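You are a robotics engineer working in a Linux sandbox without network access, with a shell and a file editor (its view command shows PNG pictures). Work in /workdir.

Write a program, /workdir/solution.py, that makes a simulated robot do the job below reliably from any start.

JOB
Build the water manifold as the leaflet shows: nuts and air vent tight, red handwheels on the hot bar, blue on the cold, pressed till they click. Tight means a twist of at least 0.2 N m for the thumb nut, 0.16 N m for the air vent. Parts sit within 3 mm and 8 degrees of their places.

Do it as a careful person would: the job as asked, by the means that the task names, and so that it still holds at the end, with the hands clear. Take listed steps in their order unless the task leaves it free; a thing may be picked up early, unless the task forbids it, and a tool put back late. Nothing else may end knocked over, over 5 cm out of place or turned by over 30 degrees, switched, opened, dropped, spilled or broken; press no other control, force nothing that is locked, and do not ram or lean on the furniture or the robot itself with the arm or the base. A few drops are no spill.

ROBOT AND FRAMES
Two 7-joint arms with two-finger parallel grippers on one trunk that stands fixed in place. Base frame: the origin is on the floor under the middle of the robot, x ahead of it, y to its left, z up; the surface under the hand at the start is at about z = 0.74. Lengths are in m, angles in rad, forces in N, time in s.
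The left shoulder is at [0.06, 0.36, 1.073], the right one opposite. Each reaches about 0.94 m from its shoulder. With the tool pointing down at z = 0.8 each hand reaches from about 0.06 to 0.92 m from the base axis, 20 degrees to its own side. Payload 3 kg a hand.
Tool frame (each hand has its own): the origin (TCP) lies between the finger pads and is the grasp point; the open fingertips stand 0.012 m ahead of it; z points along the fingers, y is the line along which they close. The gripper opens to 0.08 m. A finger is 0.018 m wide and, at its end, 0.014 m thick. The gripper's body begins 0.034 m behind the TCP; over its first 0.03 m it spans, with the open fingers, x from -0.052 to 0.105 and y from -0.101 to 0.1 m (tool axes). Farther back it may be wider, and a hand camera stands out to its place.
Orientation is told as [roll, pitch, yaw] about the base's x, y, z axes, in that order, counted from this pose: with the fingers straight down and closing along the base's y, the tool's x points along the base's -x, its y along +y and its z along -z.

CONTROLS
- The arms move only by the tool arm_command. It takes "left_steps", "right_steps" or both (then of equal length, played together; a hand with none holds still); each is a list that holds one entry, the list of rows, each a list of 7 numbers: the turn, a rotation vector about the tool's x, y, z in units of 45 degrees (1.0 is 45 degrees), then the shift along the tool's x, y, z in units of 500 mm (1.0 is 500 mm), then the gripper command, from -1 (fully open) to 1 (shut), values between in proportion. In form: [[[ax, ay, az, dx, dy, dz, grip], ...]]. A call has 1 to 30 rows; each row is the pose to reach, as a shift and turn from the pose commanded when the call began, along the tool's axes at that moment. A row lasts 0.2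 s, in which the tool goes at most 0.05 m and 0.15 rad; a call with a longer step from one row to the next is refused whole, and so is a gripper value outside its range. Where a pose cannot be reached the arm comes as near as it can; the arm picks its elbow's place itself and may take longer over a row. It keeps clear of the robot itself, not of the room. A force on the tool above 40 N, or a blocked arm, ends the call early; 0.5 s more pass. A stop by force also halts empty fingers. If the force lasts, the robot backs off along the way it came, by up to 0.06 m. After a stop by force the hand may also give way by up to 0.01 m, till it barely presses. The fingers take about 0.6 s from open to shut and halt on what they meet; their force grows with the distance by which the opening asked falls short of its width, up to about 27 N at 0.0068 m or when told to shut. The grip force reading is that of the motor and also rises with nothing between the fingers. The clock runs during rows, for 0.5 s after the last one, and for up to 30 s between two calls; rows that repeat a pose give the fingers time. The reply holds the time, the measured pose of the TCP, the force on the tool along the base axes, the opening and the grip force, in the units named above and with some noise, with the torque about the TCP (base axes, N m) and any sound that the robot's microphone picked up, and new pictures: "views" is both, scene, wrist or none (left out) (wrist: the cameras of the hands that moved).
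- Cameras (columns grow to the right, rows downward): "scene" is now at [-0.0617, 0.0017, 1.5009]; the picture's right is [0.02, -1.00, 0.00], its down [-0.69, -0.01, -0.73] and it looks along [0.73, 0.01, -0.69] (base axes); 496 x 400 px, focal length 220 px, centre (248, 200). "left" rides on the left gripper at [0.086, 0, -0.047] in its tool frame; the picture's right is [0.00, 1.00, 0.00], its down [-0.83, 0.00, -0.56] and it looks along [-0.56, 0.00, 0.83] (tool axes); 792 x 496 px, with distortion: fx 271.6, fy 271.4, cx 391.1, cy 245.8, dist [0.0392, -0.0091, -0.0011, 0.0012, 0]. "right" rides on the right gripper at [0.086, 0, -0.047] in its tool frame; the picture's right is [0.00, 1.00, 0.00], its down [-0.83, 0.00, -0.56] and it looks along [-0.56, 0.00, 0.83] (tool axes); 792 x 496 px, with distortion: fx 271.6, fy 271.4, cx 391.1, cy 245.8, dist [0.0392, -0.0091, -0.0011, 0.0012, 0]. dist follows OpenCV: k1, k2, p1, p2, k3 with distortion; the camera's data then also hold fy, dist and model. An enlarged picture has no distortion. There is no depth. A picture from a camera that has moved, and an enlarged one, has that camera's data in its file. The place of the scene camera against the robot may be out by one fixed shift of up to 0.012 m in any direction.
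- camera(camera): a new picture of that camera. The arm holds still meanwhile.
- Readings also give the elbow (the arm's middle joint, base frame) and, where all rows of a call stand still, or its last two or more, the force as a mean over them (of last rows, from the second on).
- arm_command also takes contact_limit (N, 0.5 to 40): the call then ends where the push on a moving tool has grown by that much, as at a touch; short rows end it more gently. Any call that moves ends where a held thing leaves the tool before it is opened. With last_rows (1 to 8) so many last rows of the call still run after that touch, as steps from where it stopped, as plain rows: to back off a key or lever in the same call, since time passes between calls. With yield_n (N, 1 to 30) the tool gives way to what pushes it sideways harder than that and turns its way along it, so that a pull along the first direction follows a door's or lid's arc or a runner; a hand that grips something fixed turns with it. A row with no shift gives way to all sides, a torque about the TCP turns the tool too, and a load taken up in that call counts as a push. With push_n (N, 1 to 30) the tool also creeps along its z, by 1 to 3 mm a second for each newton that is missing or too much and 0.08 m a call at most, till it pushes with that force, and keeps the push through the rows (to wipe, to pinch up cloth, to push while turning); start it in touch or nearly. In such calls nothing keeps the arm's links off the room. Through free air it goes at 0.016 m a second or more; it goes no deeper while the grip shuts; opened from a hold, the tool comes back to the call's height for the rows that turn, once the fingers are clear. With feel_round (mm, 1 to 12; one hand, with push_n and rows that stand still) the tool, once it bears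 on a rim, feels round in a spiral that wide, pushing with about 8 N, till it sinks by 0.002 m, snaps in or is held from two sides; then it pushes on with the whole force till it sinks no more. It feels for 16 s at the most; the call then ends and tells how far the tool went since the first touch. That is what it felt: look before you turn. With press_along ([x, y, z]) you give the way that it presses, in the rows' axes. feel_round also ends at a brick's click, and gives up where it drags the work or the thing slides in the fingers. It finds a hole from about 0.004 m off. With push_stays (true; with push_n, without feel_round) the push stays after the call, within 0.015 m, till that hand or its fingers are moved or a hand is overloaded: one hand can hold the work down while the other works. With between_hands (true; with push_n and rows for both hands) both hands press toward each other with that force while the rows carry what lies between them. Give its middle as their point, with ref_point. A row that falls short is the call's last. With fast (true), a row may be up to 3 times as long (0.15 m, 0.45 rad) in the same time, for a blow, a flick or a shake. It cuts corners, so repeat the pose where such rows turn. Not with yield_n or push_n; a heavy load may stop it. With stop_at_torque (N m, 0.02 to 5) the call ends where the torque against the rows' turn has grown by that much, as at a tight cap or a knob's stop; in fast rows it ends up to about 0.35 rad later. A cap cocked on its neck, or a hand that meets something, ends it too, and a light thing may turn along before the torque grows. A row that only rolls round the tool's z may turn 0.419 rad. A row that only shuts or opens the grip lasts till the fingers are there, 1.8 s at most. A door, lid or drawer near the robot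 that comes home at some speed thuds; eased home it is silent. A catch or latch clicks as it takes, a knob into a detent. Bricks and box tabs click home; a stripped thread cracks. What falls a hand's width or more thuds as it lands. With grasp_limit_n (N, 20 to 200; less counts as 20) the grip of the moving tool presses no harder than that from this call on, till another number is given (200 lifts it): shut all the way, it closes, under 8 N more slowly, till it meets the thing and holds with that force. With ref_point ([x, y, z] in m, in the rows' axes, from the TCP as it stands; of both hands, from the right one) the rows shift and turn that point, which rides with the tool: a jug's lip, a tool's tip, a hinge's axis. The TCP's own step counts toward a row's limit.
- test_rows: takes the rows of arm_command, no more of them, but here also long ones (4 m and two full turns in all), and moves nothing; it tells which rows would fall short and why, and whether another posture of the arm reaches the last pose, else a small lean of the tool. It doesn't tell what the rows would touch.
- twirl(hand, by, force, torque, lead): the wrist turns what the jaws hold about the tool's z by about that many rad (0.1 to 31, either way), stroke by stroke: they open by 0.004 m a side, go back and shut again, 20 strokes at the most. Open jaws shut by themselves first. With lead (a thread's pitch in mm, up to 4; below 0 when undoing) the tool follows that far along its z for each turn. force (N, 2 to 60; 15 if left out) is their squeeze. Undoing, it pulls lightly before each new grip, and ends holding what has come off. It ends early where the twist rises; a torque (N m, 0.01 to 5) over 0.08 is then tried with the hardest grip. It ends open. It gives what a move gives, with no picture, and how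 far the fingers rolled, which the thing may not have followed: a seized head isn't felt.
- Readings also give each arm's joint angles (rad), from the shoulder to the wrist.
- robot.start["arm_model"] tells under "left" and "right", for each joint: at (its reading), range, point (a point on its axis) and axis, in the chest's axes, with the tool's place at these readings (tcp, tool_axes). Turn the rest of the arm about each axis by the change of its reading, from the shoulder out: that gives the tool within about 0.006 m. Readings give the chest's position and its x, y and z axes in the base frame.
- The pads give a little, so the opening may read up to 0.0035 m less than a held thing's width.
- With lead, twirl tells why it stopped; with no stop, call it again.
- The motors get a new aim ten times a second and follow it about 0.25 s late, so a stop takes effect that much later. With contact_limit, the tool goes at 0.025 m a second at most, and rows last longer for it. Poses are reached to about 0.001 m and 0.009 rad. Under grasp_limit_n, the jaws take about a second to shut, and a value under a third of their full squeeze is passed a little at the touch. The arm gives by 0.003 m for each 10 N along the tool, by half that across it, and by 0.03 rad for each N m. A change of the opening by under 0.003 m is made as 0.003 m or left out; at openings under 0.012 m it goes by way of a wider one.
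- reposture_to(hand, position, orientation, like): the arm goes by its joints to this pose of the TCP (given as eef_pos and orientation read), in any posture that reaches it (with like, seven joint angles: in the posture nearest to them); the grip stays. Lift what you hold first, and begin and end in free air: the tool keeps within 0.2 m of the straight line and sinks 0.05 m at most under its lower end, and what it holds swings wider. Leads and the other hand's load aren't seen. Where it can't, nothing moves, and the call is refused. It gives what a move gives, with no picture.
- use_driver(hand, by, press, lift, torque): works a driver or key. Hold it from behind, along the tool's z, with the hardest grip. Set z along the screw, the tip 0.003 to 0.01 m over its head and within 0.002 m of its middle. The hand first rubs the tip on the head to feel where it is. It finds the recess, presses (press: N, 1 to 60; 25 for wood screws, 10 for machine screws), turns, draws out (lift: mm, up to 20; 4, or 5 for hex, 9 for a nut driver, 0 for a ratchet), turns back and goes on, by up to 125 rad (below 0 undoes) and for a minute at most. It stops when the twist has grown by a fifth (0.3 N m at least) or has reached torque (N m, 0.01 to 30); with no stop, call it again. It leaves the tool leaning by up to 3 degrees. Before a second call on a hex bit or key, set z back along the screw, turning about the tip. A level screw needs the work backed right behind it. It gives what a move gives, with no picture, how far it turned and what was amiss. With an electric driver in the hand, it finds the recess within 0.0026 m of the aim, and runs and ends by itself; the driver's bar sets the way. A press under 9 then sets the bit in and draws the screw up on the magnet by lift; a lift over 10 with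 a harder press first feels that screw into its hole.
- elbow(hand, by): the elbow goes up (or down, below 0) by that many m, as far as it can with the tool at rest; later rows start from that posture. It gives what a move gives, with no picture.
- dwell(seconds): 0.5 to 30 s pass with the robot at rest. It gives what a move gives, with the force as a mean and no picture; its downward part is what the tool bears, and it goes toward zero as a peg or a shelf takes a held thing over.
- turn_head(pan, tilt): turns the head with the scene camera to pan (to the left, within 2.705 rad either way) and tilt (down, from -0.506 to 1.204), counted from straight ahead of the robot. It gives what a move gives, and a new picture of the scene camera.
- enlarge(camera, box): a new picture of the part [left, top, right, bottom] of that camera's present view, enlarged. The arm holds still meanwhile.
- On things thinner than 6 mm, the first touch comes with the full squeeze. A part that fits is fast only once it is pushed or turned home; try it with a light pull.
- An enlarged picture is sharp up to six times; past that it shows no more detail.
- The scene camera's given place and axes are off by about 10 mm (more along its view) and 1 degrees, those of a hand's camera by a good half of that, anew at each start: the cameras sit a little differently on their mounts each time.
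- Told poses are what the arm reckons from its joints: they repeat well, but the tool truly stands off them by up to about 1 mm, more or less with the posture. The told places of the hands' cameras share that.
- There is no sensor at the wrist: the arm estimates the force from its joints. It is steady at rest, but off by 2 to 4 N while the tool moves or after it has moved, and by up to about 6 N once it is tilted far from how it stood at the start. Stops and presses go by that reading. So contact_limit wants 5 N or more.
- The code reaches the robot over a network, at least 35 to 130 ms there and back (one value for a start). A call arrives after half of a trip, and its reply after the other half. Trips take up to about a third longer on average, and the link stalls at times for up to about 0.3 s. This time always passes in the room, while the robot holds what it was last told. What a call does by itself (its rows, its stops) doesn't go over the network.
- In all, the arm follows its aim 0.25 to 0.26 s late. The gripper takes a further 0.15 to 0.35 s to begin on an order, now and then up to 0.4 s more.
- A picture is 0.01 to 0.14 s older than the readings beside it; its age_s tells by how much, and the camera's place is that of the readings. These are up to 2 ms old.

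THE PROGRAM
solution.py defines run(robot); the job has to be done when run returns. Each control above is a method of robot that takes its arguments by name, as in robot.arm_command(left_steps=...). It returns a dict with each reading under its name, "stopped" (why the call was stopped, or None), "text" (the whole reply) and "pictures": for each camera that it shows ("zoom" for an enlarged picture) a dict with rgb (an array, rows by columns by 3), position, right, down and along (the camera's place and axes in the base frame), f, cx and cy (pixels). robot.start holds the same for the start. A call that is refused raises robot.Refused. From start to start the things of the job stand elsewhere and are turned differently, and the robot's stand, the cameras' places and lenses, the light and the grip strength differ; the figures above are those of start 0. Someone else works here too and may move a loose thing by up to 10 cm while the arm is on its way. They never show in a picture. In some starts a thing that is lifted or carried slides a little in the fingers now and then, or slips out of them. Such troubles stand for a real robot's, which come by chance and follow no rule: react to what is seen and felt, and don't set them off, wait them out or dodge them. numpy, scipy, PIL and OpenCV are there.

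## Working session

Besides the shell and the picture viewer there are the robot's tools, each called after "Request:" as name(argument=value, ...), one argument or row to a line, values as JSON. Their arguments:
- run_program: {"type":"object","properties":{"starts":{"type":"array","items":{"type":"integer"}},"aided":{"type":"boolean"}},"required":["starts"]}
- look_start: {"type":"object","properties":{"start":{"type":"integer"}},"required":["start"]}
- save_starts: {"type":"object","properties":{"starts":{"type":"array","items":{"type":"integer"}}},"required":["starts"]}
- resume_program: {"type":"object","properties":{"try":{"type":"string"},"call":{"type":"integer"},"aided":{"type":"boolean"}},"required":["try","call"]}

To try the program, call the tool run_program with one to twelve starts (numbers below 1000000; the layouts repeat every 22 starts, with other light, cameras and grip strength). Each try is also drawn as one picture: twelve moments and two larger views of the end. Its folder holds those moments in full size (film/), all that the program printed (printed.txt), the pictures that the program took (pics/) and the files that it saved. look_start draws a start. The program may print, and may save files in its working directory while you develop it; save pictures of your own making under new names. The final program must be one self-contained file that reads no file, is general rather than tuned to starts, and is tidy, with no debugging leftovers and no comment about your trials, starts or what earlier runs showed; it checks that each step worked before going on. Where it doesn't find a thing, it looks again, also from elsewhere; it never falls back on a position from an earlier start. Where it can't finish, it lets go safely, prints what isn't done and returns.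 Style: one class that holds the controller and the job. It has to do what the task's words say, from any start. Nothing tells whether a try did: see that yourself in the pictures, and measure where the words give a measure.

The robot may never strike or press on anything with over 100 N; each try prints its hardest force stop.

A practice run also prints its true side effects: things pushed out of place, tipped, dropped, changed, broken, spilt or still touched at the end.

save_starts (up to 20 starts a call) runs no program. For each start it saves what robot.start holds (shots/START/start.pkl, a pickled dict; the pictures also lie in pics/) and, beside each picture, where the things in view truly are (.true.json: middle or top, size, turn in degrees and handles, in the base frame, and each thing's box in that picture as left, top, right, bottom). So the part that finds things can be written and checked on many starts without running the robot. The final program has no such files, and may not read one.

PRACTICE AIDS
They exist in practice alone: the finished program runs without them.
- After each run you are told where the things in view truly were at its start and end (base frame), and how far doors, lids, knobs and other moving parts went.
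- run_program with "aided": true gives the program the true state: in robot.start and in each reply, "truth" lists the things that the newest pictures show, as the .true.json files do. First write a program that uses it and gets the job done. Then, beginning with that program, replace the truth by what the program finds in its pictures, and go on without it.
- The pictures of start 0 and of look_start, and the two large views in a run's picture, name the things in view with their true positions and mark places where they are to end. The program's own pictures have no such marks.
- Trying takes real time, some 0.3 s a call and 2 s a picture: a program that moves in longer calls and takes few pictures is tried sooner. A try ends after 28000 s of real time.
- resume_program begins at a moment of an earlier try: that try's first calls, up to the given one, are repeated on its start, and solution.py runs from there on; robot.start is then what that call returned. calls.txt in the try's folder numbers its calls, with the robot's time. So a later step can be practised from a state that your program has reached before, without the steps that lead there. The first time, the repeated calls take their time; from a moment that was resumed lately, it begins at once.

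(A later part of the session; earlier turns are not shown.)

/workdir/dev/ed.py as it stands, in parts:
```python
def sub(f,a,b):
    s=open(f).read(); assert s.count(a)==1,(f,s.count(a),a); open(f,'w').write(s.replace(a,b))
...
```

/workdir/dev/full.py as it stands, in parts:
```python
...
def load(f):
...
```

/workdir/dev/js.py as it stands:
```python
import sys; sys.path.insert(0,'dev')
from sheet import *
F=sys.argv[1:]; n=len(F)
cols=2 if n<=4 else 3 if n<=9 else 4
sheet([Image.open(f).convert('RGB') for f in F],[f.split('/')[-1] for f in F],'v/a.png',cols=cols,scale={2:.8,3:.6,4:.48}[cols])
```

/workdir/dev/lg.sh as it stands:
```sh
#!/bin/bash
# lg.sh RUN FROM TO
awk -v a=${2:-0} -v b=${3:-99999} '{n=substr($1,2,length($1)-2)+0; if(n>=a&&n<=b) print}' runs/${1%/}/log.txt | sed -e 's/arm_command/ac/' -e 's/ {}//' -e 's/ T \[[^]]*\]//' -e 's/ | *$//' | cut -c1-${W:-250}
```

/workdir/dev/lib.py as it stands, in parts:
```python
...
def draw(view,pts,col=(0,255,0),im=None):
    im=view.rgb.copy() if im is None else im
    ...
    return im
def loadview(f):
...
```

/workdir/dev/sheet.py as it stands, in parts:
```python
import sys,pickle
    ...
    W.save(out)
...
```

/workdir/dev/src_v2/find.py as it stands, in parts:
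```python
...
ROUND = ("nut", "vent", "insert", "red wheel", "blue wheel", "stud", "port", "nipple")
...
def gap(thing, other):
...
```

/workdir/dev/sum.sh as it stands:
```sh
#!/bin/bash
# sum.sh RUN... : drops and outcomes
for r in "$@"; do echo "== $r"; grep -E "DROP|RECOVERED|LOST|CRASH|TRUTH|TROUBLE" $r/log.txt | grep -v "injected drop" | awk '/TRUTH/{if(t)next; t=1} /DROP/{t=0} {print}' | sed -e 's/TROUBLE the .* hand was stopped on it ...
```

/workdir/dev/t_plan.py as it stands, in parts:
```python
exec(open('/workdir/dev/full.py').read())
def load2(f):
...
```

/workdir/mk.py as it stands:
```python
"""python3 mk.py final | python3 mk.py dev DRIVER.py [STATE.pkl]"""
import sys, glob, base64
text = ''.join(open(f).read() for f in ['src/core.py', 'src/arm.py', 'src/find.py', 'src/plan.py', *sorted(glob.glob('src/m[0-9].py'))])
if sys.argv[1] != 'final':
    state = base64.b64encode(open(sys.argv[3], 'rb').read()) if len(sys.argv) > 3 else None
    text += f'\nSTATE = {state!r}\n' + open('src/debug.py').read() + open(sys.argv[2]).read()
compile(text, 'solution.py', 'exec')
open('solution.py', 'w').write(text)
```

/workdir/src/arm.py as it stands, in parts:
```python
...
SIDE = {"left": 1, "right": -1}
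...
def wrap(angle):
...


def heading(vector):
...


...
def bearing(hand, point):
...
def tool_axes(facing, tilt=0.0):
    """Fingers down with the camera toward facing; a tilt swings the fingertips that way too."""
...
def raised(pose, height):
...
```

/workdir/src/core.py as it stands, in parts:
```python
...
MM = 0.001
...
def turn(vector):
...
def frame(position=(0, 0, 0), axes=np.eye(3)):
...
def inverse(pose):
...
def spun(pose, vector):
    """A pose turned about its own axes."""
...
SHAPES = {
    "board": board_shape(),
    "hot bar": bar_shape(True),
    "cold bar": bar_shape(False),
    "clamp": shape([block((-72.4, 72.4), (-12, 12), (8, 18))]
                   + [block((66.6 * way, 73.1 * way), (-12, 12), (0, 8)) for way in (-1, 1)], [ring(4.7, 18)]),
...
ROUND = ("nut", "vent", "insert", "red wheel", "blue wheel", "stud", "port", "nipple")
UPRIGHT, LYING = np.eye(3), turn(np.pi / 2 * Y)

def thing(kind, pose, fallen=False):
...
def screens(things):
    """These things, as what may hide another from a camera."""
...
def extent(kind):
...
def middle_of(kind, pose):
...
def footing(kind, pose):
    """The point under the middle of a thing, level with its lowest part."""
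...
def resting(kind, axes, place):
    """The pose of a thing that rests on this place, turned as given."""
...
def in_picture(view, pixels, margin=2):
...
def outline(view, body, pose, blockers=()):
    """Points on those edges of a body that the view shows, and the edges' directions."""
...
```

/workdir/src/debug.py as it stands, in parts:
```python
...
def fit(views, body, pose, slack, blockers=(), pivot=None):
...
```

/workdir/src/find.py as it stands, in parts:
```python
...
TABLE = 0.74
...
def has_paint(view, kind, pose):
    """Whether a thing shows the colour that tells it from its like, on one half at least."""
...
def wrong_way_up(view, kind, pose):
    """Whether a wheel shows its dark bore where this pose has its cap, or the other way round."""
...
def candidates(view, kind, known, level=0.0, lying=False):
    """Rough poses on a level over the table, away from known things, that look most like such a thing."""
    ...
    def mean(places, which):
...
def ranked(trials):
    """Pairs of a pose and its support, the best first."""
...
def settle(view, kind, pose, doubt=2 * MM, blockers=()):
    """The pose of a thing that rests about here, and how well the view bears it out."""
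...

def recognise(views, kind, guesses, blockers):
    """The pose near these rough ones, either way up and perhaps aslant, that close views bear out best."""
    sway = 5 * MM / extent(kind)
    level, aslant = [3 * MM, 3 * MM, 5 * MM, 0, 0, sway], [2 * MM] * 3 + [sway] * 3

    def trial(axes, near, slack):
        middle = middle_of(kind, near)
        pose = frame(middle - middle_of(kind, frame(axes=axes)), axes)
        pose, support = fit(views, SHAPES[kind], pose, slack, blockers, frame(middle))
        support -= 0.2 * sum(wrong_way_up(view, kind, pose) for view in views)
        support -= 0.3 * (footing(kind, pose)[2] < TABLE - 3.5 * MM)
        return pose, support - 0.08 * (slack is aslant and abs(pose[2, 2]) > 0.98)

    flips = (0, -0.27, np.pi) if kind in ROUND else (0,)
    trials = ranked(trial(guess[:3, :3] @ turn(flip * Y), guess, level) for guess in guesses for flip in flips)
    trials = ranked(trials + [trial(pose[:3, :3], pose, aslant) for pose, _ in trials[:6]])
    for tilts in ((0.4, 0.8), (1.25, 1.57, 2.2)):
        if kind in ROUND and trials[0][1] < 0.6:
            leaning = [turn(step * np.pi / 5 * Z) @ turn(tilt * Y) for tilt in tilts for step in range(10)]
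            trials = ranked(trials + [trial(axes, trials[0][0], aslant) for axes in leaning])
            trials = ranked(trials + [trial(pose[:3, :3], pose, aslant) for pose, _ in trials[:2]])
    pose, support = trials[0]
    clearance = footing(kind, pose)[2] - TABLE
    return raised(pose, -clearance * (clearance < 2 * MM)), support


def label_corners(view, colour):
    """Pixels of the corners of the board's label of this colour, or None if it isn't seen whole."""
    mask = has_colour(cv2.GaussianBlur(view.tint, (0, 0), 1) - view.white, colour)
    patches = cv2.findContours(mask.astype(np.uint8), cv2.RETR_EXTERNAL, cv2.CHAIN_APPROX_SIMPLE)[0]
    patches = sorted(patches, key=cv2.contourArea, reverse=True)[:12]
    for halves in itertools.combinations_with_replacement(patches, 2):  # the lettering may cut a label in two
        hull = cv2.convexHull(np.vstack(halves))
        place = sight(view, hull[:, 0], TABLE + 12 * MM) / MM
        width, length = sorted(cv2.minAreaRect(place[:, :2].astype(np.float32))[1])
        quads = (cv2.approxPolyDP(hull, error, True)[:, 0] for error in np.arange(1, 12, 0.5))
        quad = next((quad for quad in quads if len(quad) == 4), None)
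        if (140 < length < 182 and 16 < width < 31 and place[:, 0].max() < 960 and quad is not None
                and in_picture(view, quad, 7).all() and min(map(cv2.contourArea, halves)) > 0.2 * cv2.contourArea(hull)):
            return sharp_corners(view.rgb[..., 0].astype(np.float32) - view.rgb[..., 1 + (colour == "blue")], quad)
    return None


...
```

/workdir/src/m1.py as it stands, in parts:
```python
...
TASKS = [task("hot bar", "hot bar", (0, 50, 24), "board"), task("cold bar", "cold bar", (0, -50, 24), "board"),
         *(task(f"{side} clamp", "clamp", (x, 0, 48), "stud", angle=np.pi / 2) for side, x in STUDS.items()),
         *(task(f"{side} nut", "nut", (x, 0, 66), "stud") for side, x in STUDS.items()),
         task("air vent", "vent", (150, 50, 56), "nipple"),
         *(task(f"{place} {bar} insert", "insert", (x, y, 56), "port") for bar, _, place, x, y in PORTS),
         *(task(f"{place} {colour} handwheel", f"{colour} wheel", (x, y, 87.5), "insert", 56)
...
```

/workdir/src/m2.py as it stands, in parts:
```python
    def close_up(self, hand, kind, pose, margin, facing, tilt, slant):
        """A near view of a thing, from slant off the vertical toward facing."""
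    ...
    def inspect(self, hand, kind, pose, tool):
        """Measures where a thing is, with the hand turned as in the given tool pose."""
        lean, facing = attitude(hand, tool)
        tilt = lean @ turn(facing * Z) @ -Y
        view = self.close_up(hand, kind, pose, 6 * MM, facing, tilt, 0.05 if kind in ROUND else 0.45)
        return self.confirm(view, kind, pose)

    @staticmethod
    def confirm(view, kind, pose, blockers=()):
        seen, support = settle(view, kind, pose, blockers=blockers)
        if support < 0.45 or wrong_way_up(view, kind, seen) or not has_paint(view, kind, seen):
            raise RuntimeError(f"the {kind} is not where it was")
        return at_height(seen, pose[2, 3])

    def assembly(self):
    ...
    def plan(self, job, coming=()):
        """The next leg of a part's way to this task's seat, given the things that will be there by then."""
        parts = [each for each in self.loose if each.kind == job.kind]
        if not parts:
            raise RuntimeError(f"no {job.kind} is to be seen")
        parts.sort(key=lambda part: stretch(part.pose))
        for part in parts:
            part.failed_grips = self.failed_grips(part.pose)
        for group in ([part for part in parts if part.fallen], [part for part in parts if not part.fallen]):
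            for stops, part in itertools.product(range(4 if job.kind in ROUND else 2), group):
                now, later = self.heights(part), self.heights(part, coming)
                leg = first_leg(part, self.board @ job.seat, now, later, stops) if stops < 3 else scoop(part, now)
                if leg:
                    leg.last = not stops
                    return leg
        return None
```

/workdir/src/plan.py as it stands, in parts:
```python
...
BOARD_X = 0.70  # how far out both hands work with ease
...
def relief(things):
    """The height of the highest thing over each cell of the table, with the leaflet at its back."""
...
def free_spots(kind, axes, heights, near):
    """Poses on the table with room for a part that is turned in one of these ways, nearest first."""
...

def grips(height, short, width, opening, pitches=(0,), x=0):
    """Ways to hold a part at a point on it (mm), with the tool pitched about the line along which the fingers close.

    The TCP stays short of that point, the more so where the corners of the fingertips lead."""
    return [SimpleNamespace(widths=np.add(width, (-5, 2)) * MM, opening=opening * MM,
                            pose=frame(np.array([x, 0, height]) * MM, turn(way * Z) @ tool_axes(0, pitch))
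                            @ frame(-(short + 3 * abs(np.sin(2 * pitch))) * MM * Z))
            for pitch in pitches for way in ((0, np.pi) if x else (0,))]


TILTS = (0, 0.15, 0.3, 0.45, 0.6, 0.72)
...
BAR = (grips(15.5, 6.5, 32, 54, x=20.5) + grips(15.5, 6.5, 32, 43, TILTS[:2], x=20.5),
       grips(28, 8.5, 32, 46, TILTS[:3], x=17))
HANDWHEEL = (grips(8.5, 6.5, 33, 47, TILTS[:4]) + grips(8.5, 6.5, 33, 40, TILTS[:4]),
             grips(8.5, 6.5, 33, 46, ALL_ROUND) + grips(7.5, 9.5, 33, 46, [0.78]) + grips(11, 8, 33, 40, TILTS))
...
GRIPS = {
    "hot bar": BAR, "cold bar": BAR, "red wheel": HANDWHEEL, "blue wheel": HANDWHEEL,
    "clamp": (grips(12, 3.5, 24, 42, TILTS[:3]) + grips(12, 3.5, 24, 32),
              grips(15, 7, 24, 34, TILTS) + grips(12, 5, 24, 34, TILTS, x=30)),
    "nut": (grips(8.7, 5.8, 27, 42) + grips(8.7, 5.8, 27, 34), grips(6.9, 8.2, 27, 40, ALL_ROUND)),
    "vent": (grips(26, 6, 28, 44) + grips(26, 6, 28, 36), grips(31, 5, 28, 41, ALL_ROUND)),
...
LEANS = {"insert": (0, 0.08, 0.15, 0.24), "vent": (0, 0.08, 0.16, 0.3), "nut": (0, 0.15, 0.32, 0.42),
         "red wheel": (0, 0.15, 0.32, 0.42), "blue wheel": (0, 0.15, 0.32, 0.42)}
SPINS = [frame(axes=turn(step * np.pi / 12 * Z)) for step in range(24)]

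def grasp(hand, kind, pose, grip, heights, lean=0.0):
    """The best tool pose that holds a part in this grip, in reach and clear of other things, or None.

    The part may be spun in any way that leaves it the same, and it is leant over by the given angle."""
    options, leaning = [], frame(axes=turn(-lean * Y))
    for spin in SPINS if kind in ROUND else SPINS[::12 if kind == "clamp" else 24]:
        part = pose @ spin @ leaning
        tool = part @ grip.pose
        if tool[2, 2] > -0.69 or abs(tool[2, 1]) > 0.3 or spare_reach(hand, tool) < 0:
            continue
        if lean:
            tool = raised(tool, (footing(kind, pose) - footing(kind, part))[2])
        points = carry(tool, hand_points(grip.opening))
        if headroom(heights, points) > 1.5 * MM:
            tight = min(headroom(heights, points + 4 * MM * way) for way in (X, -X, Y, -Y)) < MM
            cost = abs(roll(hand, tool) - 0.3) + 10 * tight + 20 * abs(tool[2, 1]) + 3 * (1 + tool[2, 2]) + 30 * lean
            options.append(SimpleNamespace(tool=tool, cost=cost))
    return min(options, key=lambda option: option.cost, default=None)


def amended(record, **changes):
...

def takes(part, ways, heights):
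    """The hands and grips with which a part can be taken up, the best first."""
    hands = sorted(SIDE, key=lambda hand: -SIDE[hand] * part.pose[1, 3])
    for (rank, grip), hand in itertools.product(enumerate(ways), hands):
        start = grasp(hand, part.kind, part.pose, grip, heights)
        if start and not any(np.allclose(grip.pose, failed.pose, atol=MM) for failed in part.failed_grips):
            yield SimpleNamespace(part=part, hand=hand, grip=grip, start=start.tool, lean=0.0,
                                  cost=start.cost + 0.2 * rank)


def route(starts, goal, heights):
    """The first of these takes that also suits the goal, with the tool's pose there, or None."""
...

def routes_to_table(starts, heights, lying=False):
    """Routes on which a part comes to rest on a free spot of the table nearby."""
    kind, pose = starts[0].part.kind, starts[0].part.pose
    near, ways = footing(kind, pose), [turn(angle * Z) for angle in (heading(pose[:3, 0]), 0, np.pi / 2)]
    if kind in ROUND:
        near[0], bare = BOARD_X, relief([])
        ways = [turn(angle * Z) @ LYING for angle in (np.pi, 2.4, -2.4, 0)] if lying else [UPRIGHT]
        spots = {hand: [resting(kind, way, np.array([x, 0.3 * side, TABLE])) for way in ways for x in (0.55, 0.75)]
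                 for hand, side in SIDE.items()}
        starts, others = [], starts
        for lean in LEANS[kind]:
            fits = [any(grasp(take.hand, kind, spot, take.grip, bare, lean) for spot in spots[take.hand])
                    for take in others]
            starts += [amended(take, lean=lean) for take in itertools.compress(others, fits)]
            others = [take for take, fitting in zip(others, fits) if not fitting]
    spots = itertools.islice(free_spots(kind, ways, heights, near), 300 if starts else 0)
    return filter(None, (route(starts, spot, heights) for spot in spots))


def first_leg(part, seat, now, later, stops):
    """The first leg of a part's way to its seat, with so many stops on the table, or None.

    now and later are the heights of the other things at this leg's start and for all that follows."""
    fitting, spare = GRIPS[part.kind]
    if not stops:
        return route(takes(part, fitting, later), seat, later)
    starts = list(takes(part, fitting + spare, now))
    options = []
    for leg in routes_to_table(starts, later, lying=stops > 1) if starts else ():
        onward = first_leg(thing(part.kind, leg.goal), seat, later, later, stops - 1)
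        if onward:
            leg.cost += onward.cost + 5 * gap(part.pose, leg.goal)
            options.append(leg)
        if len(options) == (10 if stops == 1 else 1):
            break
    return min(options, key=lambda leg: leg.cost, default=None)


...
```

```bash
cd /workdir; W=190 dev/lg.sh 027_start2 60 75; python3 dev/js.py runs/027_start2/fit_0063_5.jpg runs/027_start2/fit_0065_6.jpg runs/027_start2/fit_0067_7.jpg
```

```text
[60] ac left pos [0.6181 0.2604 1.0336] w 0.0796 g 0.0 F [1.7, -0.4, -3.3]
[61]   spotted [('hot bar', 0.752, 0.29), ('cold bar', 0.805, -0.172), ('holder', 0.828, 0.421), ('clamp', 0.632, 0.458), ('clamp', 0.709, 0.465), ('red wheel', 0.759, -0.33), ('red wheel', 
[61] > plan hot bar left grip 1 [0.7516 0.2899 0.7399] (0.0, 3.34) (0.0, 2.01) cost 5.0 LAST
[62] ac left pos [0.7541 0.0449 0.8447] w 0.0796 g 0.0 F [0.4, 0.2, -0.1]
[63]   fit board [0.7045 0.0634 0.7397] d [ 0.71 -0.78 -0.33] turn [0.    0.    0.001] sup 0.9
[64] ac left pos [0.762  0.2855 0.931 ] w 0.0796 g 0.1 F [-0.3, 0.1, -0.9]
[65]   fit hot bar [0.7513 0.2898 0.7396] d [-0.27 -0.11 -0.32] turn [ 0.     0.    -0.001] sup 0.87
[66] ac left pos [0.771  0.2911 0.7956] w 0.0536 g 0.1 F [0.8, -1.2, 0.7]
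[67]   fit hot bar [0.7516 0.2897 0.7398] d [ 0.24 -0.04 -0.15] turn [ 0.     0.    -0.001] sup 0.8
[67] TROUBLE the hot bar is not where it was
[68] ac left pos [0.7708 0.2913 0.7971] w 0.0597 g 0.0 F [0.4, -1.4, 0.4]
[69] ac left pos [0.7715 0.2912 0.8993] w 0.0597 g 0.1 F [0.9, -0.6, 1.7]
[70] ac left pos [0.561  0.5001 0.9994] w 0.0597 g 0.0 F [-0.6, -0.4, -1.0]
[71] ac right pos [0.6612 0.0643 1.033 ] w 0.0801 g 0.1 F [0.0, 0.4, -0.6]
[72]   fit board [0.7037 0.0638 0.7399] d [-0.03 -0.31 -0.15] turn [ 0.     0.    -0.001] sup 0.85
[72]   fit board [0.7037 0.0638 0.7399] d [ 1.74 -0.17 -0.15] turn [0.    0.    0.003] sup 0.85
[72]   fit board [0.7026 0.1306 0.7399] d [ 0.6  -1.4  -0.14] turn [0. 0. 0.] sup 0.37
[72]   fit board [0.6567 0.0634 0.7399] d [ 0.71 -0.61 -0.14] turn [0.    0.    0.009] sup 0.24
[72] ===== hot bar
[73] ac right pos [ 0.6194 -0.1706  1.0327] w 0.0801 g 0.1 F [0.3, 0.6, -0.4]
[74]   spotted [('cold bar', 0.805, -0.172), ('holder', 0.828, 0.421), ('clamp', 0.709, 0.465), ('clamp', 0.632, 0.458), ('red wheel', 0.813, -0.264), ('red wheel', 0.876, -0.265), ('red whe
[74] > plan cold bar right grip 0 [ 0.8049 -0.1718  0.74  ] (0.0, 0.27) (0.0, 2.15) cost 1.9 LAST
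[75] ac right pos [ 0.5593 -0.4997  1.0002] w 0.0801 g 0.1 F [-0.2, 1.5, -1.3]
```

View /workdir/v/a.png

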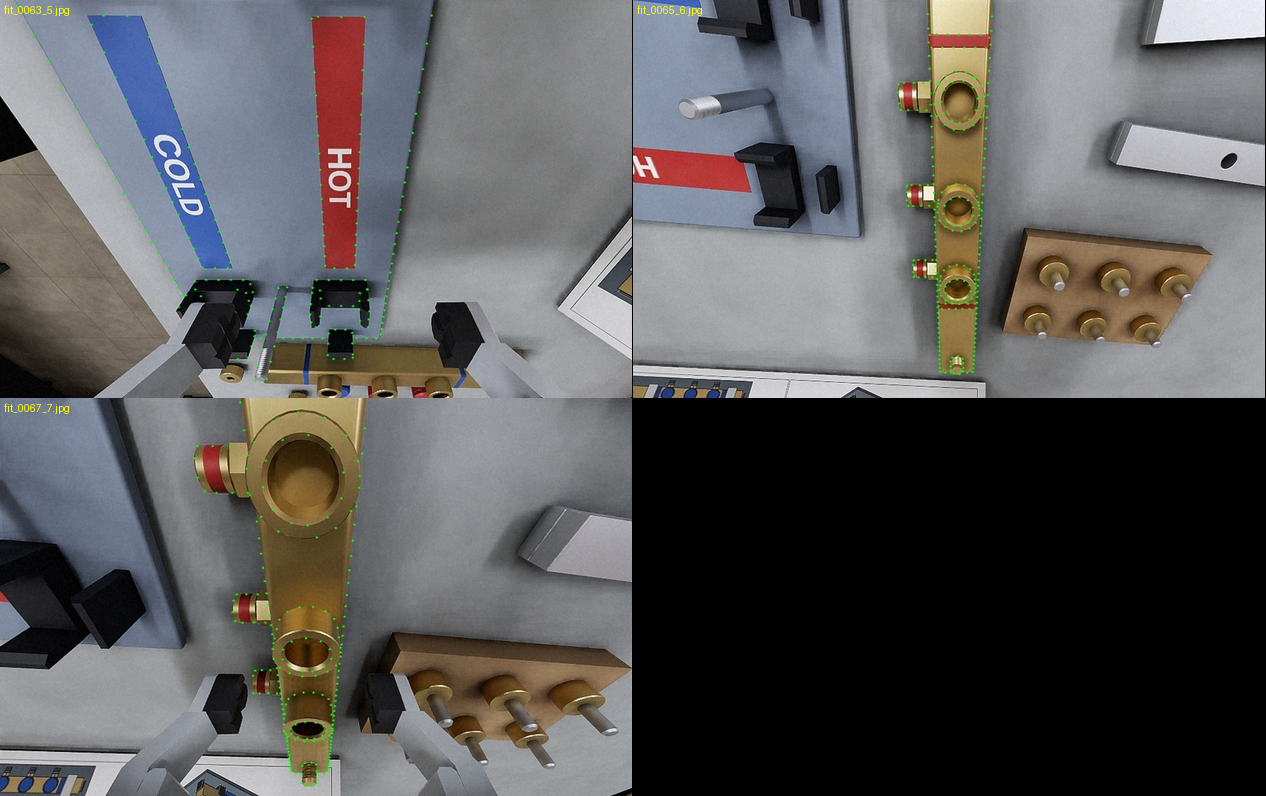

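```bash
cd /workdir; cat > /tmp/e.py <<'E'
exec(open('dev/ed.py').read())
sub('src/m2.py', '''        return self.confirm(view, kind, pose)

''', '''        seen = self.confirm(view, kind, pose)
        if not has_paint(view, kind, seen):
            raise RuntimeError(f"the {kind} has moved")
        return seen

''')
sub('src/m2.py', ' or not has_paint(view, kind, seen):\n            raise RuntimeError(f"the {kind} is not where', ':\n            raise RuntimeError(f"the {kind} is not where')
E
python3 /tmp/e.py; sed -n 10,30p src/m2.py; python3 mk.py dev dev/d_inject.py
```

```text
    def inspect(self, hand, kind, pose, tool):
        """Measures where a thing is, with the hand turned as in the given tool pose."""
        lean, facing = attitude(hand, tool)
        tilt = lean @ turn(facing * Z) @ -Y
        view = self.close_up(hand, kind, pose, 6 * MM, facing, tilt, 0.05 if kind in ROUND else 0.45)
        seen = self.confirm(view, kind, pose)
        if not has_paint(view, kind, seen):
            raise RuntimeError(f"the {kind} has moved")
        return seen

    @staticmethod
    def confirm(view, kind, pose, blockers=()):
        seen, support = settle(view, kind, pose, blockers=blockers)
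        if support < 0.45 or wrong_way_up(view, kind, seen):
            raise RuntimeError(f"the {kind} is not where it was")
        return at_height(seen, pose[2, 3])

    def assembly(self):
        return [thing("board", self.board), *(thing(job.kind, self.board @ job.seat) for job in self.done)]
```

Request:
run_program(
  starts=[2],
  aided=true,
)

```text
start 2: the program ran to its end; ended at 899 s after 334 calls; force stops 0; side effects: none; picture: runs/028_start2/film.png
truly, at the start (base frame, m): manifold mounting board middle [0.794, 0.047, 0.782], turned -89.0 degrees; hot manifold bar middle [0.769, 0.282, 0.763], turned 6.0 degrees; valve insert middle [0.804, 0.47, 0.763], turned -91.0 degrees; valve insert middle [0.803, 0.42, 0.763], turned -91.0 degrees; valve insert middle [0.803, 0.37, 0.763], turned -91.0 degrees; cold manifold bar middle [0.821, -0.182, 0.763], turned -2.0 degrees; valve insert middle [0.854, 0.47, 0.763], turned -91.0 degrees; valve insert middle [0.853, 0.42, 0.763], turned -91.0 degrees; valve insert middle [0.853, 0.37, 0.763], turned -91.0 degrees; clamp bar middle [0.71, 0.465, 0.749], turned -2.0 degrees; clamp bar middle [0.632, 0.457, 0.749], turned 9.0 degrees; red handwheel middle [0.813, -0.264, 0.748], turned -98.0 degrees; red handwheel middle [0.759, -0.331, 0.748], turned -92.0 degrees; red handwheel middle [0.876, -0.265, 0.748], turned -101.0 degrees; blue handwheel middle [0.754, -0.249, 0.748], turned -75.0 degrees; blue handwheel middle [0.829, -0.328, 0.748], turned -78.0 degrees
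truly, at the end (base frame, m): manifold mounting board middle [0.705, 0.047, 0.782], turned -89.0 degrees; hot manifold bar middle [0.817, 0.244, 0.781], turned -93.0 degrees; valve insert middle [0.804, 0.47, 0.763], turned -89.0 degrees; valve insert middle [0.804, 0.42, 0.763], turned -90.0 degrees; valve insert middle [0.804, 0.37, 0.763], turned -89.0 degrees; cold manifold bar middle [0.821, -0.182, 0.763], turned -2.0 degrees; valve insert middle [0.854, 0.47, 0.763], turned -90.0 degrees; valve insert middle [0.854, 0.42, 0.763], turned -90.0 degrees; valve insert middle [0.856, 0.37, 0.763], turned -89.0 degrees; clamp bar middle [0.71, 0.465, 0.749], turned -2.0 degrees; clamp bar middle [0.632, 0.457, 0.749], turned 9.0 degrees; red handwheel middle [0.813, -0.264, 0.748], turned -98.0 degrees; red handwheel middle [0.759, -0.331, 0.748], turned -92.0 degrees; red handwheel middle [0.876, -0.265, 0.748], turned -101.0 degrees; blue handwheel middle [0.754, -0.249, 0.748], turned -75.0 degrees; blue handwheel middle [0.829, -0.328, 0.748], turned -78.0 degrees
Trouble: injected drop.
Trouble: no hot bar is to be seen.
Trouble: no hot bar is to be seen.
Trouble: no hot bar is to be seen.
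```

```bash
cd /workdir; dev/sum.sh runs/028_start2; grep -E "strays|recognised" runs/028_start2/log.txt | head -12 | cut -c1-220; ls runs/028_start2/film
```

```text
== runs/028_start2

[73] DROP hot bar 17 32 at [-132.  110.   80.] | [83] TRUTH [([-178.0, 115.0, 41.0], -93.0, 24)] | [150] TROUBLE no hot bar is to be seen | [333] LOST hot bar
[83]   strays hot bar [([0.824, 0.246, 0.776], [0.0, 0.0, 1.0], 1), ([0.835, 0.278, 0.776], [0.0, 0.0, 1.0], 2)]
[88]   recognised hot bar [0.8205 0.2463 0.7738] [0. 0. 1.] foot 10.8 sup 0.32
[94]   recognised hot bar [0.8351 0.2768 0.7769] [0. 0. 1.] foot 14.0 sup 0.24
[97]   strays hot bar []
[100]   strays hot bar [([0.822, 0.244, 0.776], [0.0, 0.0, 1.0], 5), ([0.837, 0.277, 0.776], [0.0, 0.0, 1.0], 3), ([0.808, 0.247, 0.821], [0.0, 0.0, 1.0], 1)]
[105]   recognised hot bar [0.8177 0.2453 0.7783] [0. 0. 1.] foot 15.4 sup 0.27
[111]   recognised hot bar [0.8364 0.2785 0.7753] [0. 0. 1.] foot 12.4 sup 0.22
[117]   recognised hot bar [0.8117 0.2425 0.8161] [0. 0. 1.] foot 53.1 sup 0.16
[120]   strays hot bar []
[123]   strays hot bar [([0.749, 0.05, 0.788], [0.0, 0.0, 1.0], 1), ([0.844, 0.266, 0.763], [0.0, 0.0, 1.0], 3), ([0.824, 0.239, 0.776], [0.0, 0.0, 1.0], 1), ([0.845, 0.251, 0.798], [0.0, 0.0, 1.0], 4)]
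[128]   recognised hot bar [0.7512 0.0489 0.786 ] [0. 0. 1.] foot 23.0 sup 0.24
[134]   recognised hot bar [0.8366 0.266  0.763 ] [0. 0. 1.] foot 0.0 sup 0.22
00_0s.png
01_30s.png
02_73s.png
03_105s.png
04_141s.png
05_188s.png
06_279s.png
07_355s.png
08_455s.png
09_576s.png
10_799s.png
11_899s.png
```

View /workdir/runs/028_start2/film.png

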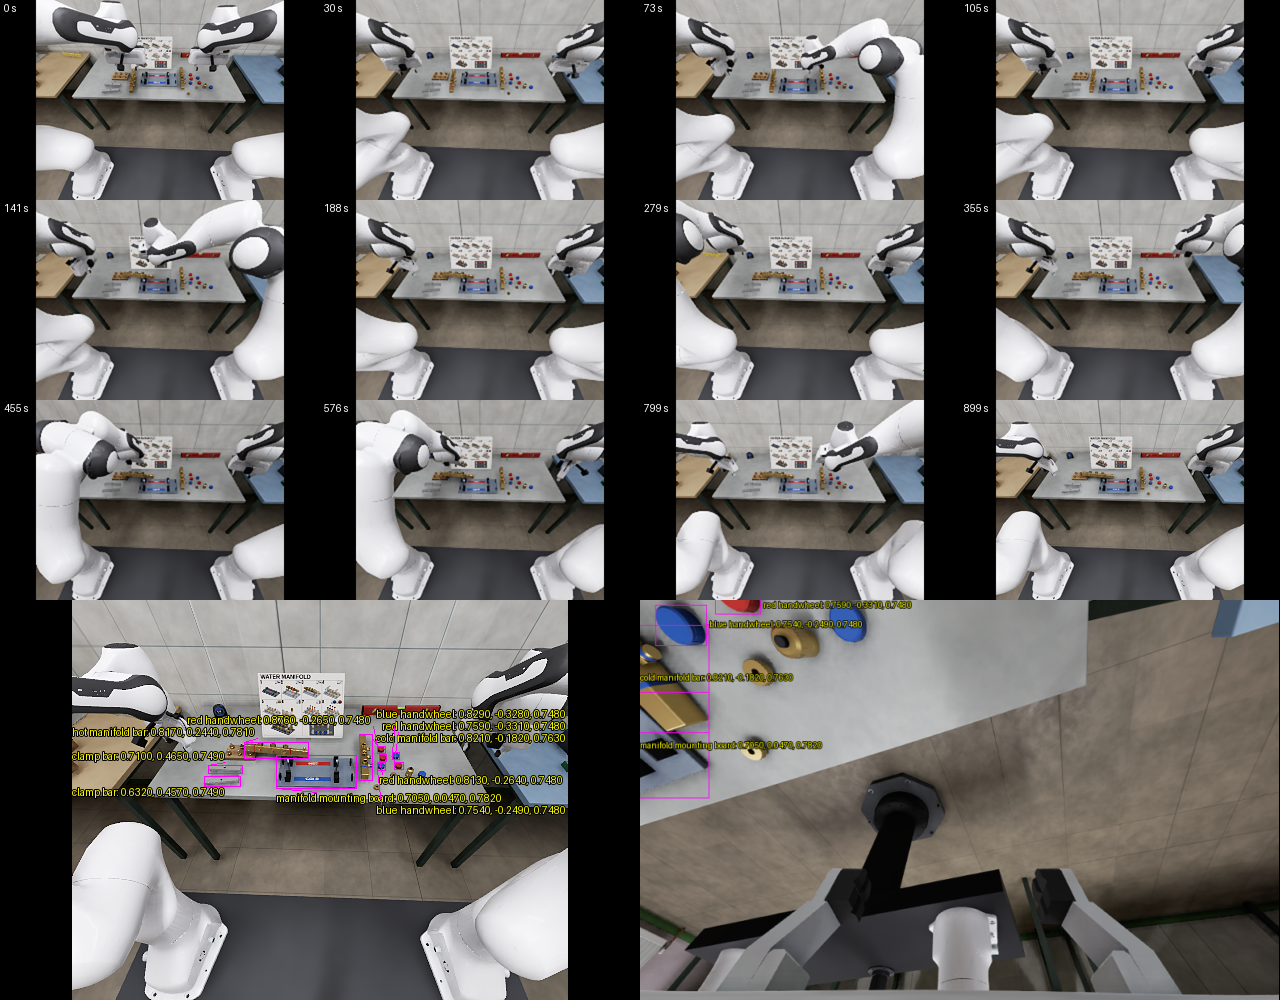

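```bash
cd /workdir; for r in runs/02[0135]_*; do awk -v r=$r '/=====/{j=$3" "$4" "$5} /left the tool/&&!/TROUBLE/{n=n" | "j} END{print r, n}' $r/log.txt; done | sed 's/runs\///'
```

```text
020_start0 
020_start18 
020_start5 
021_start0  | right blue handwheel | right blue handwheel
021_start1 
021_start10  | cold bar 
021_start11 
021_start12 
021_start3 
021_start4 
021_start5 
021_start6  | air vent  | right blue handwheel
021_start7 
021_start8  | middle hot insert
021_start9  | cold bar  | cold bar 
023_start3 
023_start4 
023_start5  | right nut  | middle hot insert
023_start8 
025_start100 
025_start101  | middle blue handwheel
025_start102  | middle cold insert
025_start103  | middle cold insert
025_start104  | left nut  | left nut  | air vent  | air vent  | middle red handwheel
025_start105  | left nut 
025_start106 
025_start107 
025_start108  | air vent  | left hot insert | left red handwheel
025_start109  | left clamp  | left cold insert
025_start110 
025_start111 
```

```bash
cd /workdir; python3 mk.py final; awk 'length>120{print FILENAME": "FNR": "length": "$0}' src/core.py src/arm.py src/find.py src/plan.py src/m?.py; python3 -m pyflakes solution.py 2>&1 | head; python3 - <<'E'
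import re,ast
t=open('solution.py').read()
names=set(re.findall(r'^\s*def (\w+)',t,re.M))|set(re.findall(r'^([A-Z_]+) =',t,re.M))
print([n for n in names if len(re.findall(r'\b'+n+r'\b',t))<2])
E
wc solution.py
```

```text
src/find.py: 141: 122:     return fit([view], SHAPES[kind], pose, [doubt, doubt, 0.3 * MM, 0, 0, swivel], blockers, frame(middle_of(kind, pose)))
src/find.py: 159: 137:             trials = [settle(view, kind, pose) for pose in candidates(view, kind, known + found + [thing(kind, pose) for pose in poses])]
src/find.py: 164: 124:         unseen = [each.pose for each in earlier if each.kind == kind and all(gap(each.pose, pose) > 0.02 for pose in poses)]
src/find.py: 224: 121:                 and in_picture(view, quad, 7).all() and min(map(cv2.contourArea, halves)) > 0.2 * cv2.contourArea(hull)):
src/m2.py: 34: 122:             trials = [settle(view, "board", pose, blockers=screens(thing(job.kind, pose @ job.seat) for job in self.done))
src/m2.py: 62: 122:             views = [self.close_up(hand, kind, guesses[0], 0.035, bearing(hand, place) + SIDE[hand] * facing, tilt, slant)
python3.13: No module named pyflakes
['__init__', 'run']
 1577  9562 77748 solution.py
```

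```bash
cd /workdir; cat dev/t_rec.py dev/lib.py dev/full.py; cat > /tmp/e.py <<'E'
exec(open('dev/ed.py').read())
f='src/find.py'
sub(f,'''    return fit([view], SHAPES[kind], pose, [doubt, doubt, 0.3 * MM, 0, 0, swivel], blockers, frame(middle_of(kind, pose)))
''','''    slack = [doubt, doubt, 0.3 * MM, 0, 0, swivel]
    return fit([view], SHAPES[kind], pose, slack, blockers, frame(middle_of(kind, pose)))
''')
sub(f,'''            trials = [settle(view, kind, pose) for pose in candidates(view, kind, known + found + [thing(kind, pose) for pose in poses])]
''','''            others = known + found + [thing(kind, pose) for pose in poses]
            trials = [settle(view, kind, pose) for pose in candidates(view, kind, others)]
''')
sub(f,'''        unseen = [each.pose for each in earlier if each.kind == kind and all(gap(each.pose, pose) > 0.02 for pose in poses)]
''','''        unseen = [each.pose for each in earlier
                  if each.kind == kind and all(gap(each.pose, pose) > 0.02 for pose in poses)]
''')
sub(f,'''        if (140 < length < 182 and 16 < width < 31 and place[:, 0].max() < 960 and quad is not None
                and in_picture(view, quad, 7).all() and min(map(cv2.contourArea, halves)) > 0.2 * cv2.contourArea(hull)):
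''','''        filled = min(map(cv2.contourArea, halves)) > 0.2 * cv2.contourArea(hull)
        if (140 < length < 182 and 16 < width < 31 and place[:, 0].max() < 960 and filled and quad is not None
                and in_picture(view, quad, 7).all()):
''')
a=open(f).read(); i=a.index('def recognise('); j=a.index('def label_corners')
a=a[:i]+'''def odd_stances(kind, axes):
    """Ways in which a part may lie aslant or toppled, in two lots, the likelier first."""
    if kind in ROUND:
        return [[turn(step * np.pi / 5 * Z) @ turn(tilt * Y) for tilt in tilts for step in range(10)]
                for tilts in ((0.4, 0.8), (1.25, 1.57, 2.2))]
    ends, slope = (0, np.pi) if kind.endswith("bar") else (0,), 0.018 / extent(kind)
    return [[turn((heading(axes[:, 0]) + end) * Z) @ turn(step * slope * Y) @ turn(angle * X)
             for end in ends for step in range(-2, 3) for angle in angles]
            for angles in ((0, -0.4, 0.4), (-0.9, 0.9, -1.57, 1.57, np.pi))]


def recognise(views, kind, guesses, blockers):
    """The pose near these rough ones, either way up and perhaps aslant, that close views bear out best."""
    sway = 5 * MM / extent(kind)
    level = [3 * MM, 3 * MM, 5 * MM, 0, 0, sway]
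    aslant = [2 * MM] * 3 + [sway] * 3 if kind in ROUND else [3 * MM, 4 * MM, 5 * MM, 0.12, sway, sway]

    def trial(axes, near, slack):
        middle = middle_of(kind, near)
        pose = frame(middle - middle_of(kind, frame(axes=axes)), axes)
        pivot = frame(middle, axes if slack is aslant else UPRIGHT)
        pose, support = fit(views, SHAPES[kind], pose, slack, blockers, pivot)
        support -= 0.2 * sum(wrong_way_up(view, kind, pose) for view in views)
        support -= 0.3 * (footing(kind, pose)[2] < TABLE - 3.5 * MM)
        return pose, support - 0.08 * (slack is aslant and kind in ROUND and abs(pose[2, 2]) > 0.98)

    flips = (0, -0.27, np.pi) if kind in ROUND else (0,)
    trials = ranked(trial(guess[:3, :3] @ turn(flip * Y), guess, level) for guess in guesses for flip in flips)
    trials = ranked(trials + [trial(pose[:3, :3], pose, aslant) for pose, _ in trials[:6]])
    for stances in odd_stances(kind, trials[0][0][:3, :3]):
        if trials[0][1] < 0.6:
            trials = ranked(trials + [trial(axes, trials[0][0], aslant) for axes in stances])
            trials = ranked(trials + [trial(pose[:3, :3], pose, aslant) for pose, _ in trials[:2]])
    pose, support = trials[0]
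    clearance = footing(kind, pose)[2] - TABLE
    return raised(pose, -clearance * (clearance < 2 * MM)), support


'''+a[j:]
open(f,'w').write(a)
f='src/m2.py'
sub(f,'''            trials = [settle(view, "board", pose, blockers=screens(thing(job.kind, pose @ job.seat) for job in self.done))
                      for pose in [self.board, *candidates(view, "board", [])]]
''','''            trials = [settle(view, "board", pose, blockers=screens(self.assembly(pose)[1:]))
                      for pose in [self.board, *candidates(view, "board", [])]]
''')
sub(f,'''    def assembly(self):
        return [thing("board", self.board), *(thing(job.kind, self.board @ job.seat) for job in self.done)]
''','''    def assembly(self, board=None):
        """The board and the parts that are fitted so far."""
        board = self.board if board is None else board
        return [thing("board", board), *(thing(job.kind, board @ job.seat) for job in self.done)]
''')
sub(f,'''            views = [self.close_up(hand, kind, guesses[0], 0.035, bearing(hand, place) + SIDE[hand] * facing, tilt, slant)
''','''            outward = bearing(hand, place)
            views = [self.close_up(hand, kind, guesses[0], 0.035, outward + SIDE[hand] * facing, tilt, slant)
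''')
E
python3 /tmp/e.py; python3 mk.py final; export OMP_NUM_THREADS=1; time python3 dev/t_rec.py 0.5 runs/028_start2:88:105:94
```

```text
exec(open('/workdir/dev/lib.py').read())
import glob,re
lo=float(sys.argv[1])
for run in sys.argv[2:]:
    run,*only=run.split(':')
    L=open(run+'/log.txt').read().splitlines()
    logs={int(re.match(r'\[(\d+)',l)[1]):l.strip() for l in L if 'recognised' in l}
    for g in sorted(glob.glob(run+'/guess*.pkl')):
        n=g[-8:-4]; kind,guesses=pickle.load(open(g,'rb')); old=float(logs[int(n)].split()[-1])
        if (only and str(int(n)) not in only) or (not only and old<lo): continue
        vs=[loadview(f'{run}/view_close{n}_{i}.pkl') for i in (0,1)]
        t=time.time(); p,s=recognise(vs,kind,guesses,[])
        print(run[-3:],n,kind,middle_of(kind,p).round(3),p[:3,2].round(2),round(s,2),'| was',logs[int(n)].split(']')[2][1:],old,round(time.time()-t,1),flush=True)
import sys,pickle,time; sys.path.insert(0,'/workdir/dev')
exec(''.join(open(f'/workdir/src/{n}.py').read() for n in('core','arm','find')))
from sheet import sheet
def mkview(pic,pos,mount=MOUNT):
    axes=Rotation.from_matrix(np.c_[pic['right'],pic['down'],pic['along']]).as_matrix()
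    H=frame(pos,axes@MOUNT[:3,:3].T); v=make_view(pic,H@mount); v.hand=H; v.white=table_tint(v); return v
def draw(view,pts,col=(0,255,0),im=None):
    im=view.rgb.copy() if im is None else im
    for p in project(view,pts): cv2.circle(im,tuple((p*8).astype(int)),5,col,-1,cv2.LINE_AA,3)
    return im
def loadview(f):
    d=pickle.load(open(f,'rb')); rgb=cv2.imdecode(d.pop('png'),1)
    v=make_view(dict(rgb=rgb,f=1,cx=0,cy=0),d['camera']); vars(v).update(d); return v
import sys,pickle,time,glob,json; sys.path.insert(0,'/workdir/dev')
exec(''.join(open(f).read() for f in ['/workdir/src/core.py','/workdir/src/arm.py','/workdir/src/find.py','/workdir/src/plan.py',*sorted(glob.glob('/workdir/src/m[0-9].py'))]))
np.set_printoptions(precision=4, suppress=True, linewidth=200)
def log(*a): pass
def load(f):
    b=ManifoldBuilder.__new__(ManifoldBuilder); b.misses=[]; b.__dict__.update(pickle.load(open(f,"rb"))); return b
rt2 0088 hot bar [0.819 0.245 0.774] [ 0.4  -0.08  0.91] 0.84 | was [0. 0. 1. 0.32 5.1
rt2 0094 hot bar [0.83  0.278 0.775] [ 0.4  -0.08  0.91] 0.7 | was [0. 0. 1. 0.24 5.3
rt2 0105 hot bar [0.819 0.245 0.774] [ 0.4  -0.08  0.91] 0.81 | was [0. 0. 1. 0.27 6.1
real	0m17.109s
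user	0m16.754s
sys	0m0.248s
```

```bash
cd /workdir; cp -r src dev/src_v3c; cat > /tmp/e.py <<'E'
exec(open('dev/ed.py').read())
f='src/find.py'
sub(f,'''    pose, support = trials[0]
    clearance''','''    if kind not in ROUND:
        best = trials[0][0]
        trials = ranked(trials + [trial(best[:3, :3], best @ frame(0.008 * step * X), aslant) for step in range(-9, 10)])
    pose, support = trials[0]
    clearance''')
f='src/core.py'
sub(f,'UPRIGHT, LYING = np.eye(3), turn(np.pi / 2 * Y)','UPRIGHT, LYING, TOPPLED = np.eye(3), turn(np.pi / 2 * Y), turn(-np.pi / 2 * X)')
f='src/plan.py'
sub(f,'''def grips(height, short, width, opening, pitches=(0,), x=0):''','''def grips(height, short, width, opening, pitches=(0,), x=0, axes=UPRIGHT):''')
sub(f,'''turn(way * Z) @ tool_axes(0, pitch))
''','''axes @ turn(way * Z) @ tool_axes(0, pitch))
''')
sub(f,'''       grips(28, 8.5, 32, 46, TILTS[:3], x=17))
''','''       grips(28, 8.5, 32, 46, TILTS[:3], x=17) + grips(16, 8, 32, 50, TILTS[:3], x=30, axes=TOPPLED.T)
       + grips(42, 3.5, 26.6, 37, [-0.78], axes=turn(-np.pi / 2 * Z)))
''')
sub(f,'''         "red wheel": (0, 0.15, 0.32, 0.42), "blue wheel": (0, 0.15, 0.32, 0.42)}
''','''         "red wheel": (0, 0.15, 0.32, 0.42), "blue wheel": (0, 0.15, 0.32, 0.42),
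         "hot bar": (0, 0.3), "cold bar": (0, 0.3), "clamp": (0,)}
''')
sub(f,'frame(axes=turn(-lean * Y))','frame(axes=turn(lean * grip.pose[:3, 1]))')
sub(f,'''def takes(part, ways, heights):
    """The hands and grips with which a part can be taken up, the best first."""
    hands = sorted(SIDE, key=lambda hand: -SIDE[hand] * part.pose[1, 3])
    for (rank, grip), hand in itertools.product(enumerate(ways), hands):
        start = grasp(hand, part.kind, part.pose, grip, heights)
''','''def squared(kind, pose):
    """A part's pose once level jaws have shut on it; they turn a long one that lies askew about its length."""
    askew = wrap(4 * np.arctan2(pose[2, 1], pose[2, 2])) / 4 * (kind not in ROUND)
    middle = frame(SHAPES[kind].solids[0].mean(0))
    return spun(pose @ middle, -askew * X) @ inverse(middle)


def takes(part, ways, heights):
    """The hands and grips with which a part can be taken up, the best first."""
    hands = sorted(SIDE, key=lambda hand: -SIDE[hand] * part.pose[1, 3])
    for (rank, grip), hand in itertools.product(enumerate(ways), hands):
        start = grasp(hand, part.kind, squared(part.kind, part.pose), grip, heights)
''')
a=open(f).read(); i=a.index('def routes_to_table('); j=a.index('def first_leg')
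a=a[:i]+'''def routes_to_table(starts, heights, lying=False):
    """Routes on which a part comes to rest on a free spot of the table nearby."""
    kind, pose = starts[0].part.kind, starts[0].part.pose
    near, bare = footing(kind, pose), relief([])
    if kind in ROUND:
        near[0] = BOARD_X
        ways = [turn(angle * Z) @ LYING for angle in (np.pi, 2.4, -2.4, 0)] if lying else [UPRIGHT]
    elif lying:
        ways = [turn(step * np.pi / 2 * Z) @ TOPPLED for step in range(4)]
    else:
        ways = [turn(angle * Z) for angle in (heading(pose[:3, 0]), 0, np.pi / 2)]
    samples = {hand: [resting(kind, way, np.array([x, 0.3 * side, TABLE])) for way in ways for x in (0.55, 0.75)]
               for hand, side in SIDE.items()}
    starts, others = [], starts
    for lean in LEANS[kind]:
        fits = [any(grasp(take.hand, kind, spot, take.grip, bare, lean) for spot in samples[take.hand])
                for take in others]
        starts += [amended(take, lean=lean) for take in itertools.compress(others, fits)]
        others = [take for take, fitting in zip(others, fits) if not fitting]
    spots = itertools.islice(free_spots(kind, ways, heights, near), 300 if starts else 0)
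    return filter(None, (route(starts, spot, heights) for spot in spots))


'''+a[j:]
open(f,'w').write(a)
sub('src/m2.py','range(4 if job.kind in ROUND else 2)','range(4 if job.kind in ROUND else 3)')
E
python3 /tmp/e.py; ls runs/028_start2/state*; cat > dev/t_top.py <<'E'
exec(open('/workdir/dev/full.py').read())
b=load(sys.argv[1]); job=TASKS[int(sys.argv[2])]
base=[t for t in b.loose if t.kind!=job.kind]
s=1 if job.kind=='hot bar' else -1
for place,h,axes in [((0.819,0.245,0.751),-1.62,turn(0.08*Y)@turn(0.42*X)),((0.75,0.28*s,TABLE),0,TOPPLED),((0.75,0.28*s,TABLE),np.pi,TOPPLED),((0.84,0.1,TABLE),-1.57,TOPPLED),((0.84,0.1,TABLE),1.57,TOPPLED),((0.7,0.065,TABLE+0.012),-1.57,TOPPLED)]:
    pose=resting(job.kind,turn(h*Z)@axes,np.array(place)); print('--',place,h)
    for _ in range(4):
        b.loose=base+[thing(job.kind,pose,True)]; t=time.time(); l=b.plan(job)
        if not l: print('none',round(time.time()-t,1)); break
        print(l.hand,([g is l.grip for g in sum(GRIPS[job.kind], [])]).index(True),l.lean,l.goal[:3,3],l.goal[:3,0].round(1),l.goal[:3,2].round(1),l.last,round(time.time()-t,1))
        if l.last: break
        pose=l.goal
E
export OMP_NUM_THREADS=1; python3 dev/t_top.py $(ls runs/028_start2/state*hot_bar* | head -1) 0;  python3 dev/t_rec.py 0.5 runs/028_start2:88:94
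```

```text
runs/028_start2/state_0056_hot_bar.pkl
runs/028_start2/state_0074_trouble.pkl
runs/028_start2/state_0078_hot_bar.pkl
runs/028_start2/state_0150_trouble.pkl
runs/028_start2/state_0152_hot_bar.pkl
runs/028_start2/state_0242_trouble.pkl
runs/028_start2/state_0244_hot_bar.pkl
runs/028_start2/state_0333_trouble.pkl
-- (0.819, 0.245, 0.751) -1.62
left 1 0.0 [0.7548 0.0655 0.764 ] [ 0. -1.  0.] [0. 0. 1.] True 0.0
-- (0.75, 0.28, 0.74) 0
left 12 0 [0.7925 0.335  0.7559] [-1.  0.  0.] [-0. -1.  0.] False 0.5
left 18 0.3 [0.7605 0.3025 0.74  ] [-1.  0.  0.] [0. 0. 1.] False 0.1
left 1 0.0 [0.7548 0.0655 0.764 ] [ 0. -1.  0.] [0. 0. 1.] True 0.0
-- (0.75, 0.28, 0.74) 3.141592653589793
left 12 0 [0.7925 0.335  0.7559] [-1.  0.  0.] [-0. -1.  0.] False 0.5
left 18 0.3 [0.7605 0.3025 0.74  ] [-1.  0.  0.] [0. 0. 1.] False 0.1
left 1 0.0 [0.7548 0.0655 0.764 ] [ 0. -1.  0.] [0. 0. 1.] True 0.0
-- (0.84, 0.1, 0.74) -1.57
none 0.0
-- (0.84, 0.1, 0.74) 1.57
none 0.0
-- (0.7, 0.065, 0.752) -1.57
left 13 0 [0.7925 0.335  0.7559] [-1.  0.  0.] [-0. -1.  0.] False 0.8
left 18 0.3 [0.7605 0.3025 0.74  ] [-1.  0.  0.] [0. 0. 1.] False 0.1
left 1 0.0 [0.7548 0.0655 0.764 ] [ 0. -1.  0.] [0. 0. 1.] True 0.0
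rt2 0088 hot bar [0.819 0.245 0.774] [ 0.4  -0.08  0.91] 0.84 | was [0. 0. 1. 0.32 8.3
rt2 0094 hot bar [0.83  0.278 0.775] [ 0.4  -0.08  0.91] 0.7 | was [0. 0. 1. 0.24 8.5
```

```bash
cd /workdir; cat > /tmp/v.py <<'E'
exec(open('/workdir/dev/lib.py').read())
run,n=sys.argv[1:3]
kind,guesses=pickle.load(open(f'{run}/guess{n}.pkl','rb'))
vs=[loadview(f'{run}/view_close{n}_{i}.pkl') for i in (0,1)]
p,s=recognise(vs,kind,guesses,[]); print(middle_of(kind,p),p[:3,:3].round(2),s)
cv2.imwrite('v/a.png',np.hstack([draw(v,outline(v,SHAPES[kind],p)[0][::3]) for v in vs])[...,::-1])
E
OMP_NUM_THREADS=1 python3 /tmp/v.py runs/028_start2 0094
```

```text
[0.8297409  0.27753884 0.77537687] [[ 0.05 -0.92  0.4 ]
 [ 1.    0.02 -0.08]
 [ 0.06  0.4   0.91]] 0.7011603713035583
```

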